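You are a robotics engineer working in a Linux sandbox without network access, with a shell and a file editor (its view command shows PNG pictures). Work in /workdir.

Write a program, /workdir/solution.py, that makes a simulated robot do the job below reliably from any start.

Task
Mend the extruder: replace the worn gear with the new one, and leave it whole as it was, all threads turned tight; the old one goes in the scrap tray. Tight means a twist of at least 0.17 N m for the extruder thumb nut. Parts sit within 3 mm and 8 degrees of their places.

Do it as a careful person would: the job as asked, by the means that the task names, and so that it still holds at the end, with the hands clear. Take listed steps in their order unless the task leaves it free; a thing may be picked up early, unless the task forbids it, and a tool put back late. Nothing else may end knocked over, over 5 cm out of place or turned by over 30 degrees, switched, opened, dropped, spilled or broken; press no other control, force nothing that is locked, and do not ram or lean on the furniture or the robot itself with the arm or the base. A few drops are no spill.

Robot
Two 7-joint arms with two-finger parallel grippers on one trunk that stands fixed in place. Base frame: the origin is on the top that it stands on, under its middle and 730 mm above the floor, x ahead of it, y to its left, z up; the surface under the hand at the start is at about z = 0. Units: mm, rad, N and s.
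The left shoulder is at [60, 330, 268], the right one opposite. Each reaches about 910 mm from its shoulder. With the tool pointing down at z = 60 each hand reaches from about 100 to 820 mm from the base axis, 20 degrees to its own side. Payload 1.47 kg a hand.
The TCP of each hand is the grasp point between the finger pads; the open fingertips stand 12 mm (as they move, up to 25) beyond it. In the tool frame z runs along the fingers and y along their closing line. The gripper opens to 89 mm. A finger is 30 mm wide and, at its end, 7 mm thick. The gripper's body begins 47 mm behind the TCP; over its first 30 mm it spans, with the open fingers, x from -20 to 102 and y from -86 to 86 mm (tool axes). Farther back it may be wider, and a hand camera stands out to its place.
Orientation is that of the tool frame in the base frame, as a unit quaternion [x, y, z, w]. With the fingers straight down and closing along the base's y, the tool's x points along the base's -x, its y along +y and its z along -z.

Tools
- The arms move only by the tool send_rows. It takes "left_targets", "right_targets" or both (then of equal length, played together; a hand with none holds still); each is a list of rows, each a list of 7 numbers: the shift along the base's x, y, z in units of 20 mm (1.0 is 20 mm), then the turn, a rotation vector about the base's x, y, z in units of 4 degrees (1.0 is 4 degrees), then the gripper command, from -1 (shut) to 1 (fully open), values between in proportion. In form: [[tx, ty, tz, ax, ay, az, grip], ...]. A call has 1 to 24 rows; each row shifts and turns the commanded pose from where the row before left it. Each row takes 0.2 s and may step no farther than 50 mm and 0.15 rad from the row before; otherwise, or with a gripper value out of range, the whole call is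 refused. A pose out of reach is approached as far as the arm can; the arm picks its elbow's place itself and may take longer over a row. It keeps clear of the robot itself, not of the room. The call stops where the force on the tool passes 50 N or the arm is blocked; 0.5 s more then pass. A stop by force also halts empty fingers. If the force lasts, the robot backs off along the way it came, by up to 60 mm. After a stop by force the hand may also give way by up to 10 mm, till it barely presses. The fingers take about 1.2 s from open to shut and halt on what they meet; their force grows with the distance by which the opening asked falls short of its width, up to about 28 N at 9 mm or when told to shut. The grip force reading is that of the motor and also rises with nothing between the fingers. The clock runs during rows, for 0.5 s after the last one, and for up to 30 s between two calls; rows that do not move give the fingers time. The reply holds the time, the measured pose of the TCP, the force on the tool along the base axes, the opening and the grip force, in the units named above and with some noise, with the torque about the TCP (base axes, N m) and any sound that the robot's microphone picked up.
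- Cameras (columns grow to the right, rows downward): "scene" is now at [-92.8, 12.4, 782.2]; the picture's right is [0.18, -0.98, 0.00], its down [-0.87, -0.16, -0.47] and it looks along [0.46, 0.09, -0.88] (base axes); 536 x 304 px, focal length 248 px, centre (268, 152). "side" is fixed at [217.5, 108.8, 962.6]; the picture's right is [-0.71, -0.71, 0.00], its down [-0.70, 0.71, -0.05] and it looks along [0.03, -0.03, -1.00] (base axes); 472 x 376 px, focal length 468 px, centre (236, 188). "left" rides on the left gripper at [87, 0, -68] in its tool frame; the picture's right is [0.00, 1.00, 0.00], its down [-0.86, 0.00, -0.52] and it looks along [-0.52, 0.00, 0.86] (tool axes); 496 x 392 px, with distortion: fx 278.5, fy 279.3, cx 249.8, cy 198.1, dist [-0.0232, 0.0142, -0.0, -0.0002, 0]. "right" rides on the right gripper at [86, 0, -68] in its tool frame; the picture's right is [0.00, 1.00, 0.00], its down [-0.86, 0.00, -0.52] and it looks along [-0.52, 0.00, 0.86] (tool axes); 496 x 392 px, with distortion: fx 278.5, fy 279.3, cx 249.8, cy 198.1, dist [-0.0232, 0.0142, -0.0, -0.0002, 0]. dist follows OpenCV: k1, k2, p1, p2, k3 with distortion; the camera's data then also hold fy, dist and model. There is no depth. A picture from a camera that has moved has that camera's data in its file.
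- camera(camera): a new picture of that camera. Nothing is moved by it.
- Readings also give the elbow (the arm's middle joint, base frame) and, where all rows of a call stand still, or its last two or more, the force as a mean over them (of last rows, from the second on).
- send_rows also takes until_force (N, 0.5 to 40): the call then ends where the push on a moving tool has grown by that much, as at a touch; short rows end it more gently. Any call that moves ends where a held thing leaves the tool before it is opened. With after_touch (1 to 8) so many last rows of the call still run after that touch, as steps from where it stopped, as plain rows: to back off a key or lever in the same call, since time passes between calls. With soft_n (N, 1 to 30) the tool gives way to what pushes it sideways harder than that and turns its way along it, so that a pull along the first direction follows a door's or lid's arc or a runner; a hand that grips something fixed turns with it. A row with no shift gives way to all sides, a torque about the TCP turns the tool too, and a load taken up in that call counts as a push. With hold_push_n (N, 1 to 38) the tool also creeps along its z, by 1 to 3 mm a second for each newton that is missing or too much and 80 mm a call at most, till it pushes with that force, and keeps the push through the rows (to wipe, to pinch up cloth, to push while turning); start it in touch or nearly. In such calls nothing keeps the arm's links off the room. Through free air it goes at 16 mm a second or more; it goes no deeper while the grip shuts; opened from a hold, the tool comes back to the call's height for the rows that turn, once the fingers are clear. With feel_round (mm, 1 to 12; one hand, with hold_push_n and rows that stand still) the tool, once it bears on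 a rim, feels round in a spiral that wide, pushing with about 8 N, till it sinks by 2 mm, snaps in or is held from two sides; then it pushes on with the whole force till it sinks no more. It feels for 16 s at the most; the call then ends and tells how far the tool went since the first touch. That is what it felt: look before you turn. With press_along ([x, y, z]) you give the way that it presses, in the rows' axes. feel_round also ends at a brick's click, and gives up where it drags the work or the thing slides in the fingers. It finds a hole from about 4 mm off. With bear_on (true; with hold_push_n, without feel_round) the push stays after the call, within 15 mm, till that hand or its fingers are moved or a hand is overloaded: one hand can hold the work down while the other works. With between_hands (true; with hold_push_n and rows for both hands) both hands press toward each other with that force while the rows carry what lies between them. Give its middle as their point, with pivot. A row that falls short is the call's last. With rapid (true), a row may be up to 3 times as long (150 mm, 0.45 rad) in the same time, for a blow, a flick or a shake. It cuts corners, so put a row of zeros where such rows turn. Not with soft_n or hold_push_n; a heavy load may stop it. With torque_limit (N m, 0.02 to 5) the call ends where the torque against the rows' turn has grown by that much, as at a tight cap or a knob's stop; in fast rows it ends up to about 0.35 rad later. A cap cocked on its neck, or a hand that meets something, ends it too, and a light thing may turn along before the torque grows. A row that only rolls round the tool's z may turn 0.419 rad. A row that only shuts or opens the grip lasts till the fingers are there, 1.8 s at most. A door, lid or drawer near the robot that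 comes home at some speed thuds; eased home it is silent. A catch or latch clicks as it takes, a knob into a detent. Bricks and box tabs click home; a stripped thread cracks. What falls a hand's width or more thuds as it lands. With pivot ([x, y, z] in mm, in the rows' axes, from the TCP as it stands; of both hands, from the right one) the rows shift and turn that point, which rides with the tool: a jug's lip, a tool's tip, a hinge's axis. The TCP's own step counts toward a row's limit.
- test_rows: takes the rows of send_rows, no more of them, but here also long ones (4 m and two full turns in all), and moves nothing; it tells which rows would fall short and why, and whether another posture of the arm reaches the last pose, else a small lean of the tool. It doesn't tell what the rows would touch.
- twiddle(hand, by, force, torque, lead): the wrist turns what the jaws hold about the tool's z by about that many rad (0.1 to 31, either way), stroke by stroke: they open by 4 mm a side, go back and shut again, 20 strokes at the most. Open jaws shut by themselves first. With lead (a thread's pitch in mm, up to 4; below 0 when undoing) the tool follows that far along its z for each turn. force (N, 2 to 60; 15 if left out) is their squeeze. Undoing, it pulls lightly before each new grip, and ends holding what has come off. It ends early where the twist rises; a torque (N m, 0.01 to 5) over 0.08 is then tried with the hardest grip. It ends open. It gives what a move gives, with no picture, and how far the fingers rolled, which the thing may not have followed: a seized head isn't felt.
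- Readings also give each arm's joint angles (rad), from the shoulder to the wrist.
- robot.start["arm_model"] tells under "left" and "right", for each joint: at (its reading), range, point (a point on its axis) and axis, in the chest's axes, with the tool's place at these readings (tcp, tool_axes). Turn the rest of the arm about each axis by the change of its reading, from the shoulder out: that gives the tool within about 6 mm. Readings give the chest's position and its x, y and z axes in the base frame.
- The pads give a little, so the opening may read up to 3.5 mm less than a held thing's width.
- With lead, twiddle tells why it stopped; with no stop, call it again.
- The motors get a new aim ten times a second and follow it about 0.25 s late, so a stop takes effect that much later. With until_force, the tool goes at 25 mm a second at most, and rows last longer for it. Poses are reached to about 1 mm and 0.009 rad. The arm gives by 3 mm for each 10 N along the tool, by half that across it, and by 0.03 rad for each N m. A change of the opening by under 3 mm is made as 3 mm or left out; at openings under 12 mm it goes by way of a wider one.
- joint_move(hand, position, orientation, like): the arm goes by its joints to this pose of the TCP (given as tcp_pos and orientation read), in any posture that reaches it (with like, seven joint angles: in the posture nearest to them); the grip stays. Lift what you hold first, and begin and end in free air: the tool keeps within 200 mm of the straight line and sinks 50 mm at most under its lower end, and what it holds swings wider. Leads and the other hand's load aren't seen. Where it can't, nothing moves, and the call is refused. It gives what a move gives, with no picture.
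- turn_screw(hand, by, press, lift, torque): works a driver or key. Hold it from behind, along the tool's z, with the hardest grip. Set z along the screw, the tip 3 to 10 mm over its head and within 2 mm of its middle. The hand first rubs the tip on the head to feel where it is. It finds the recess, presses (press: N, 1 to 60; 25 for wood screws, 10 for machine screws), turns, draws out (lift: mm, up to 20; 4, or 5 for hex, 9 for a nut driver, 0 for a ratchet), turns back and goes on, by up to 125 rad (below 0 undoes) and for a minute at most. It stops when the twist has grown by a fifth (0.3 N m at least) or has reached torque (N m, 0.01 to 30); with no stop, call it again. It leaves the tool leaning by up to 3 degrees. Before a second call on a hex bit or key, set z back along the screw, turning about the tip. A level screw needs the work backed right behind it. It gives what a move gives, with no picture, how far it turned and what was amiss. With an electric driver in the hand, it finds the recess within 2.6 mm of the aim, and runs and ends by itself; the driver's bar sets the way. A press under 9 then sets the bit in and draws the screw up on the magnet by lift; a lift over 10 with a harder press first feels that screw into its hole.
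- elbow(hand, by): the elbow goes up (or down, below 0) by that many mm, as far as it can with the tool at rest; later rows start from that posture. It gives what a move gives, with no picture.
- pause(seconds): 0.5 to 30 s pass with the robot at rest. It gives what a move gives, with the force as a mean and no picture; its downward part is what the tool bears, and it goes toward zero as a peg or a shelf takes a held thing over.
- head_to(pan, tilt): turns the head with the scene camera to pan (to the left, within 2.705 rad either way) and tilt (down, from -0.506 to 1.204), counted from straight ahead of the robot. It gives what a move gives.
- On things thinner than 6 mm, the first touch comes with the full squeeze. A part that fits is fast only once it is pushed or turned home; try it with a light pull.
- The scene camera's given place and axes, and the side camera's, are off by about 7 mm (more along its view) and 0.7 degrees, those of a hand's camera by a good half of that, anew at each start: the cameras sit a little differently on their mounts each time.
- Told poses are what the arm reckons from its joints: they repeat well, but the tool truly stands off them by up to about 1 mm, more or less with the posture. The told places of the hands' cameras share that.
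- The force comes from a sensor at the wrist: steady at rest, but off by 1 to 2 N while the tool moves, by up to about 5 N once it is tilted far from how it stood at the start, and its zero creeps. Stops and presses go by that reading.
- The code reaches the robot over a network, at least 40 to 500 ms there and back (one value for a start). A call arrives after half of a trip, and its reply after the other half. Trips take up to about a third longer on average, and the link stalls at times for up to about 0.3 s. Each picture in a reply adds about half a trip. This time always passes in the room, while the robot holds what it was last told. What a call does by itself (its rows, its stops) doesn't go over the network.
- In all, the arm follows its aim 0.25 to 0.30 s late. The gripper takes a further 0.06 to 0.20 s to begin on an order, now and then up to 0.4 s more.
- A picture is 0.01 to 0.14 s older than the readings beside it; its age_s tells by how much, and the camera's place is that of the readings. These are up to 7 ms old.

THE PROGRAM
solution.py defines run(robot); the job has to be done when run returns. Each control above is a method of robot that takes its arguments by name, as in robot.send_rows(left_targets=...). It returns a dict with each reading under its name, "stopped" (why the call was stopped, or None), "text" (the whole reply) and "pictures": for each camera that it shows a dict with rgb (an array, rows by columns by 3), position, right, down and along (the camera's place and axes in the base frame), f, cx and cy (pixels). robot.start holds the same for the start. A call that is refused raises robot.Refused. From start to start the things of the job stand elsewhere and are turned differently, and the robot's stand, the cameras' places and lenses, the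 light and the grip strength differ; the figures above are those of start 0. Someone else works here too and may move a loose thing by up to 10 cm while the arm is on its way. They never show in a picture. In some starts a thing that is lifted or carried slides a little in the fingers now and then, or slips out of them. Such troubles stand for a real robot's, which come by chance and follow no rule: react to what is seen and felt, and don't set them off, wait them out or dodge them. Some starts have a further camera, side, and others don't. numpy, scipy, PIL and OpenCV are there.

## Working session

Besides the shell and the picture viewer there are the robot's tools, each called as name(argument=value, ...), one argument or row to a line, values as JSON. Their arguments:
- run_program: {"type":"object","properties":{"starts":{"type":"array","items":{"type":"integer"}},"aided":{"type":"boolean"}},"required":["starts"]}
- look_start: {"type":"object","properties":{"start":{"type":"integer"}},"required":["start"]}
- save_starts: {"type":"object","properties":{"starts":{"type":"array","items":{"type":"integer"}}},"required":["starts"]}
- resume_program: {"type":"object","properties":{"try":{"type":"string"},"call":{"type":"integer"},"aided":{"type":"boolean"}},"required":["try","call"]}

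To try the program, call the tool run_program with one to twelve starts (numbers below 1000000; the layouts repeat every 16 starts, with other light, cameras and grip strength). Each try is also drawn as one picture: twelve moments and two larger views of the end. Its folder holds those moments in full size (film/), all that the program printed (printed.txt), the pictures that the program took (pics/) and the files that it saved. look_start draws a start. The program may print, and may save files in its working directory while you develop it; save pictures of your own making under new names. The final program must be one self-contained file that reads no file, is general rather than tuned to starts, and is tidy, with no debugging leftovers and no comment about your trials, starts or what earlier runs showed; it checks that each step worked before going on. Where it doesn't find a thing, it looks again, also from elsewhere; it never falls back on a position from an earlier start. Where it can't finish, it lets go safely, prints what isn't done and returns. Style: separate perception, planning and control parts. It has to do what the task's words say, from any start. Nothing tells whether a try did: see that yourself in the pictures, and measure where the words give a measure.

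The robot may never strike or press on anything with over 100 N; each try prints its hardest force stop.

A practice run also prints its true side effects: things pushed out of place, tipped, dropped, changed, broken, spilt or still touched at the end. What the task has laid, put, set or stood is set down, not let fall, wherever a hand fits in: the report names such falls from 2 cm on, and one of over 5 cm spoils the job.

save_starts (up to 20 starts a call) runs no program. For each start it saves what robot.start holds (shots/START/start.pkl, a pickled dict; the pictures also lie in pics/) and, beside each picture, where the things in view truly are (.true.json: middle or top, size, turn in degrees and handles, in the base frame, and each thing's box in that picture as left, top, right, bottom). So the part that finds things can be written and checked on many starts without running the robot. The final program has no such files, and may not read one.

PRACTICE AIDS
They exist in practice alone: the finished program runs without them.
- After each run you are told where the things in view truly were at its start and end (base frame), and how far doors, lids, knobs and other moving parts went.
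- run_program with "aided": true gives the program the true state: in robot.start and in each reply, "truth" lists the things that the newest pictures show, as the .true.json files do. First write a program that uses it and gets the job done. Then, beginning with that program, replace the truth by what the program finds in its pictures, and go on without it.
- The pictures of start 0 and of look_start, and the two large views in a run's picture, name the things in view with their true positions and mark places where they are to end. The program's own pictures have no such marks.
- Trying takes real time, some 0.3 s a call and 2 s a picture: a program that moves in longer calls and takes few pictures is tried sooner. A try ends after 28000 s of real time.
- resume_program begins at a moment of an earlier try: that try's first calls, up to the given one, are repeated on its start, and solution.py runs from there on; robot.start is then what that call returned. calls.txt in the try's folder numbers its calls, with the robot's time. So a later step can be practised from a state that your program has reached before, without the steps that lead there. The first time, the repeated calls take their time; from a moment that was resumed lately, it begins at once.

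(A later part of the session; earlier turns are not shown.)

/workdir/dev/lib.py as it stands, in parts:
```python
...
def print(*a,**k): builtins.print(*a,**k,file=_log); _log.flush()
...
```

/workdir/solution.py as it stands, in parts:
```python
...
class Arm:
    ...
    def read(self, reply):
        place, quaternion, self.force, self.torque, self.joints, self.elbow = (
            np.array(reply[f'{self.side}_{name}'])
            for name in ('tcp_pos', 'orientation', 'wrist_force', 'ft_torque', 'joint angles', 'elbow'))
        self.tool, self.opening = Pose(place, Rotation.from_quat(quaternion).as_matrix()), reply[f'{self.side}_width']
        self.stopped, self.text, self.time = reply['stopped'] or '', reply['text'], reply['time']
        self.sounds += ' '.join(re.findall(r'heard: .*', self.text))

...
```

View /workdir/m2.png

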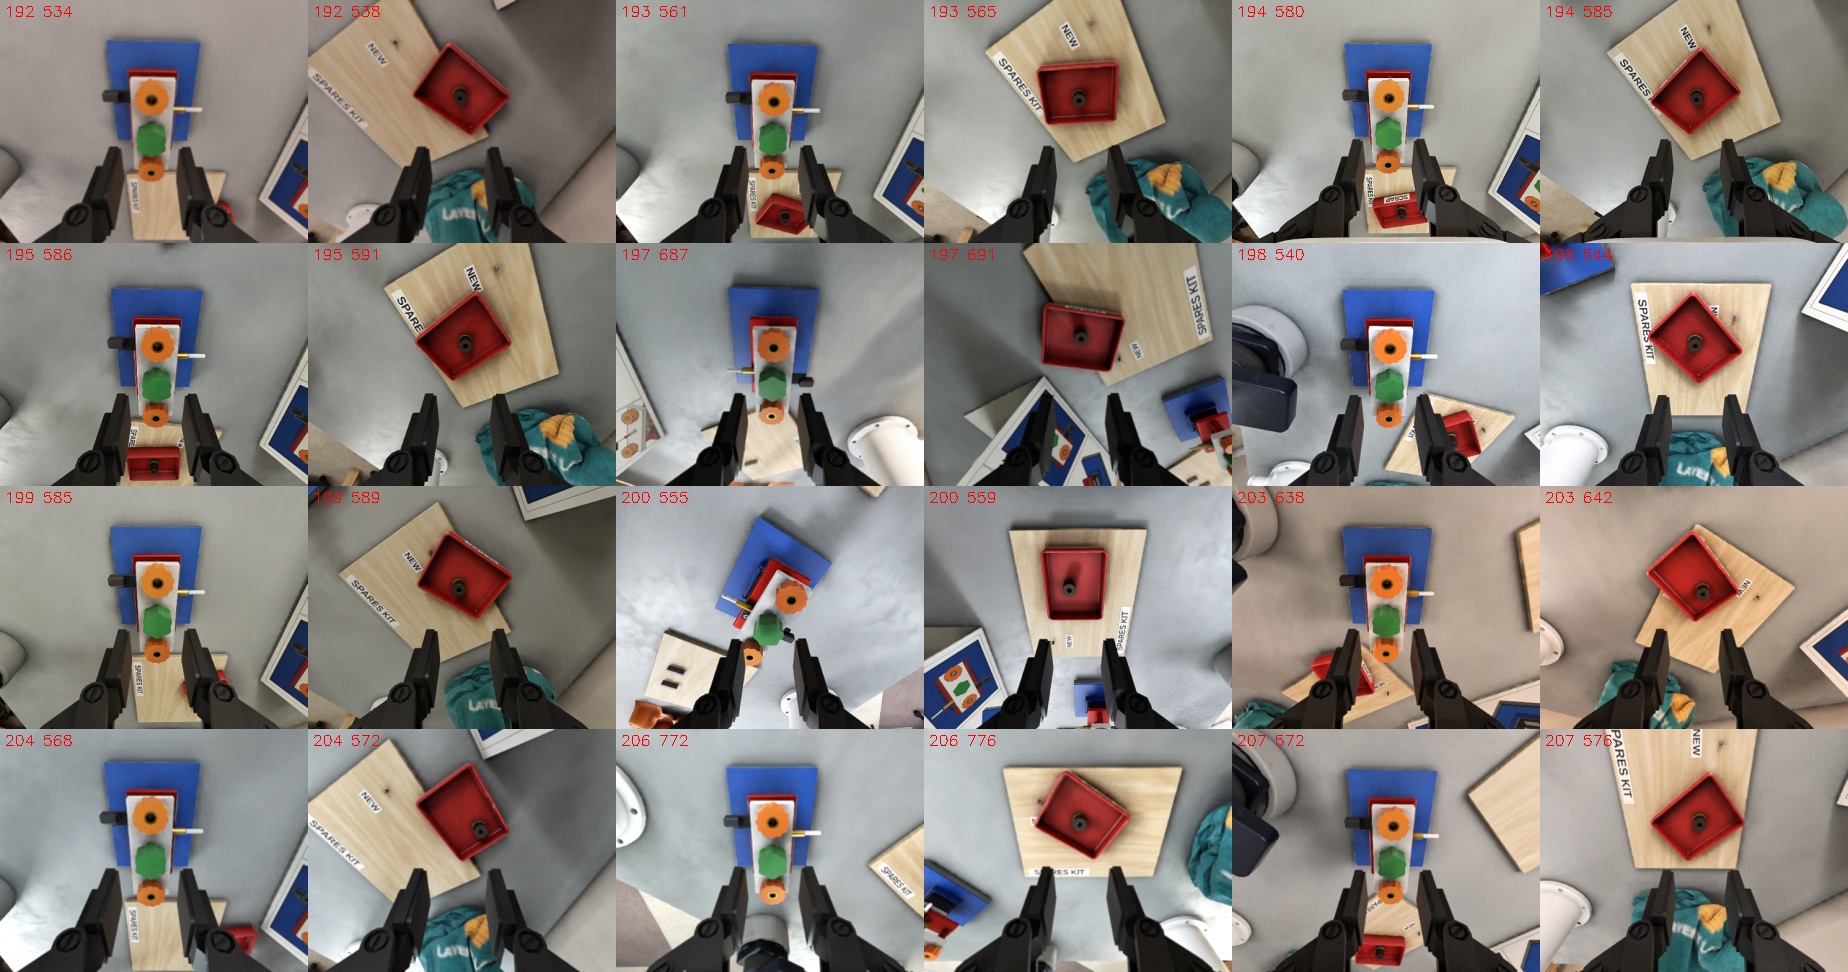

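View /workdir/m0.png

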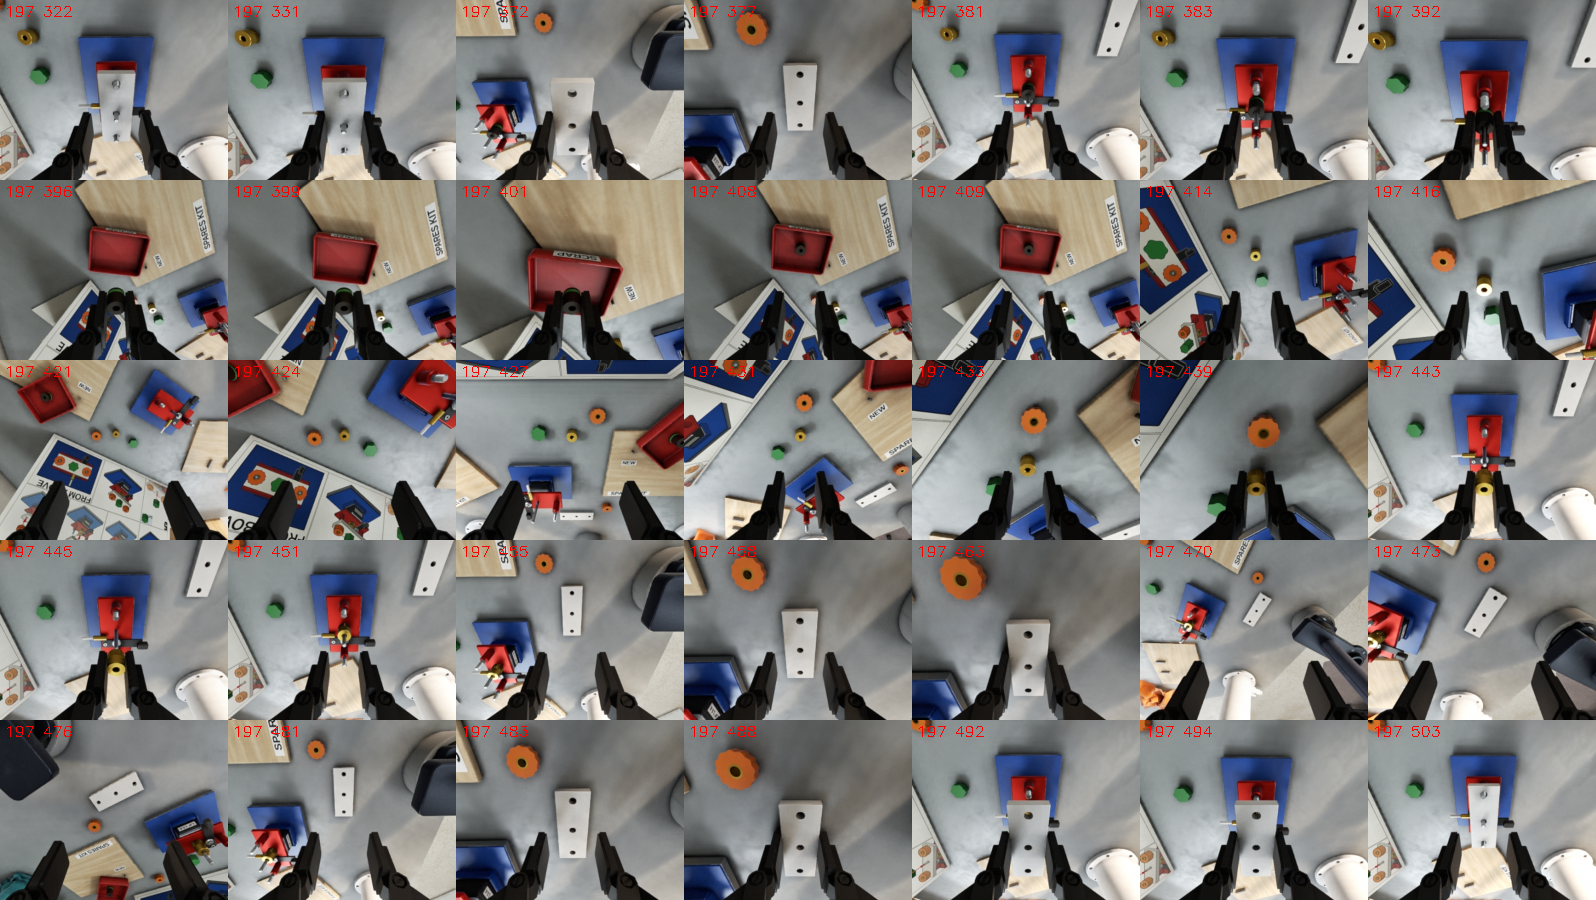

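View /workdir/m1.png

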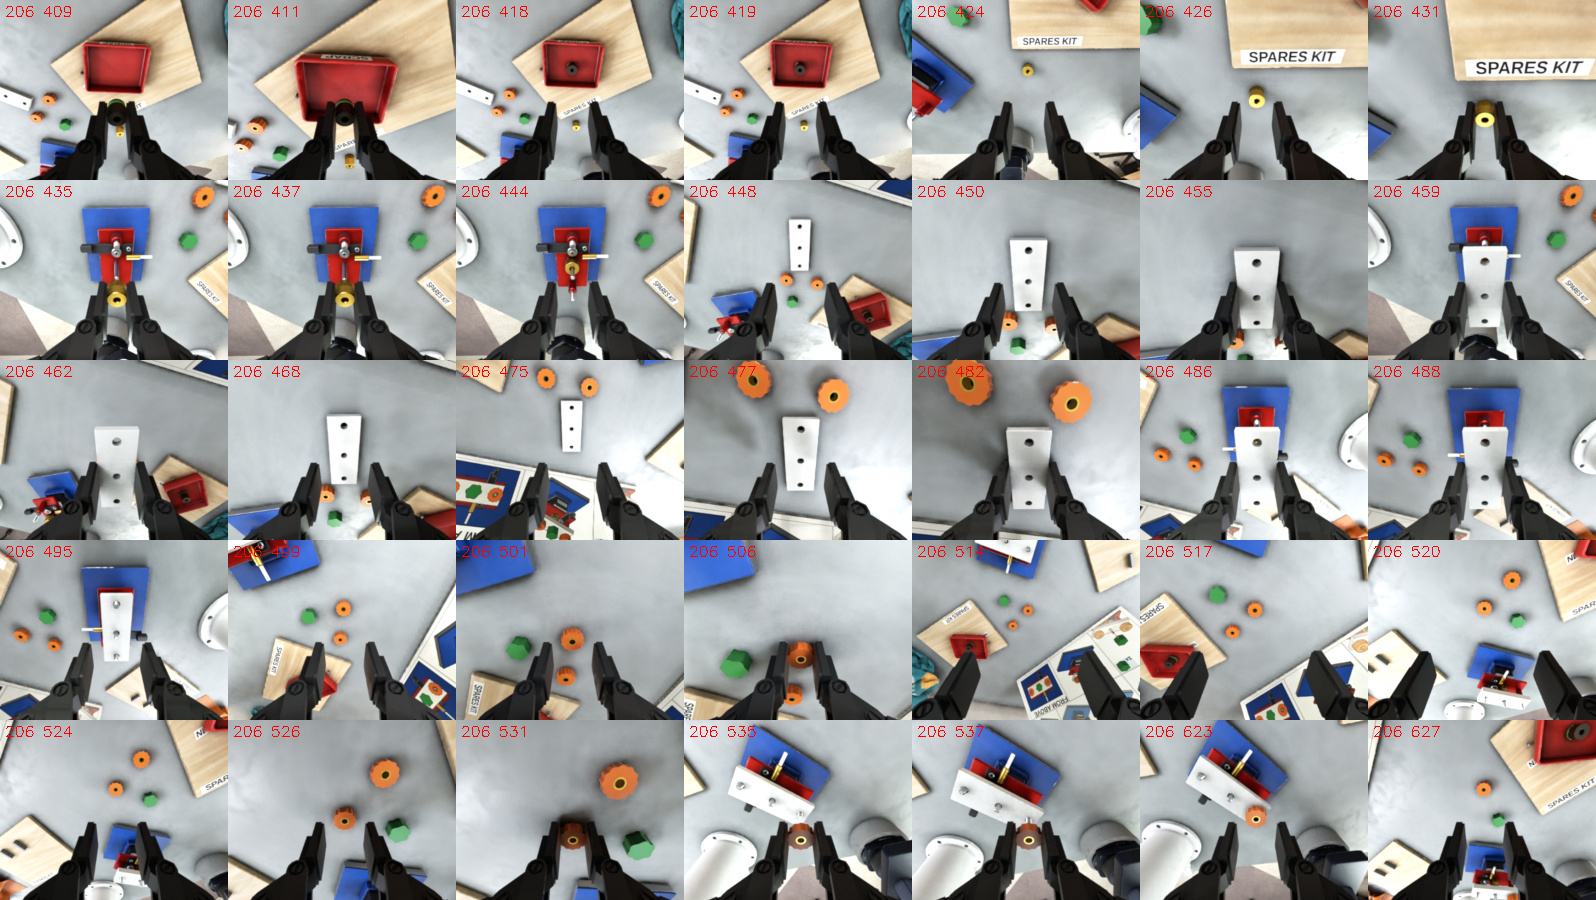

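```bash
cd /workdir && md5sum solution.py dev/solution_036.py && python3 -c "import ast;ast.parse(open('solution.py').read());print('parses ok')"
```

```text
6e902142e4444371c0aba660a4448386  solution.py
6e902142e4444371c0aba660a4448386  dev/solution_036.py
parses ok
```

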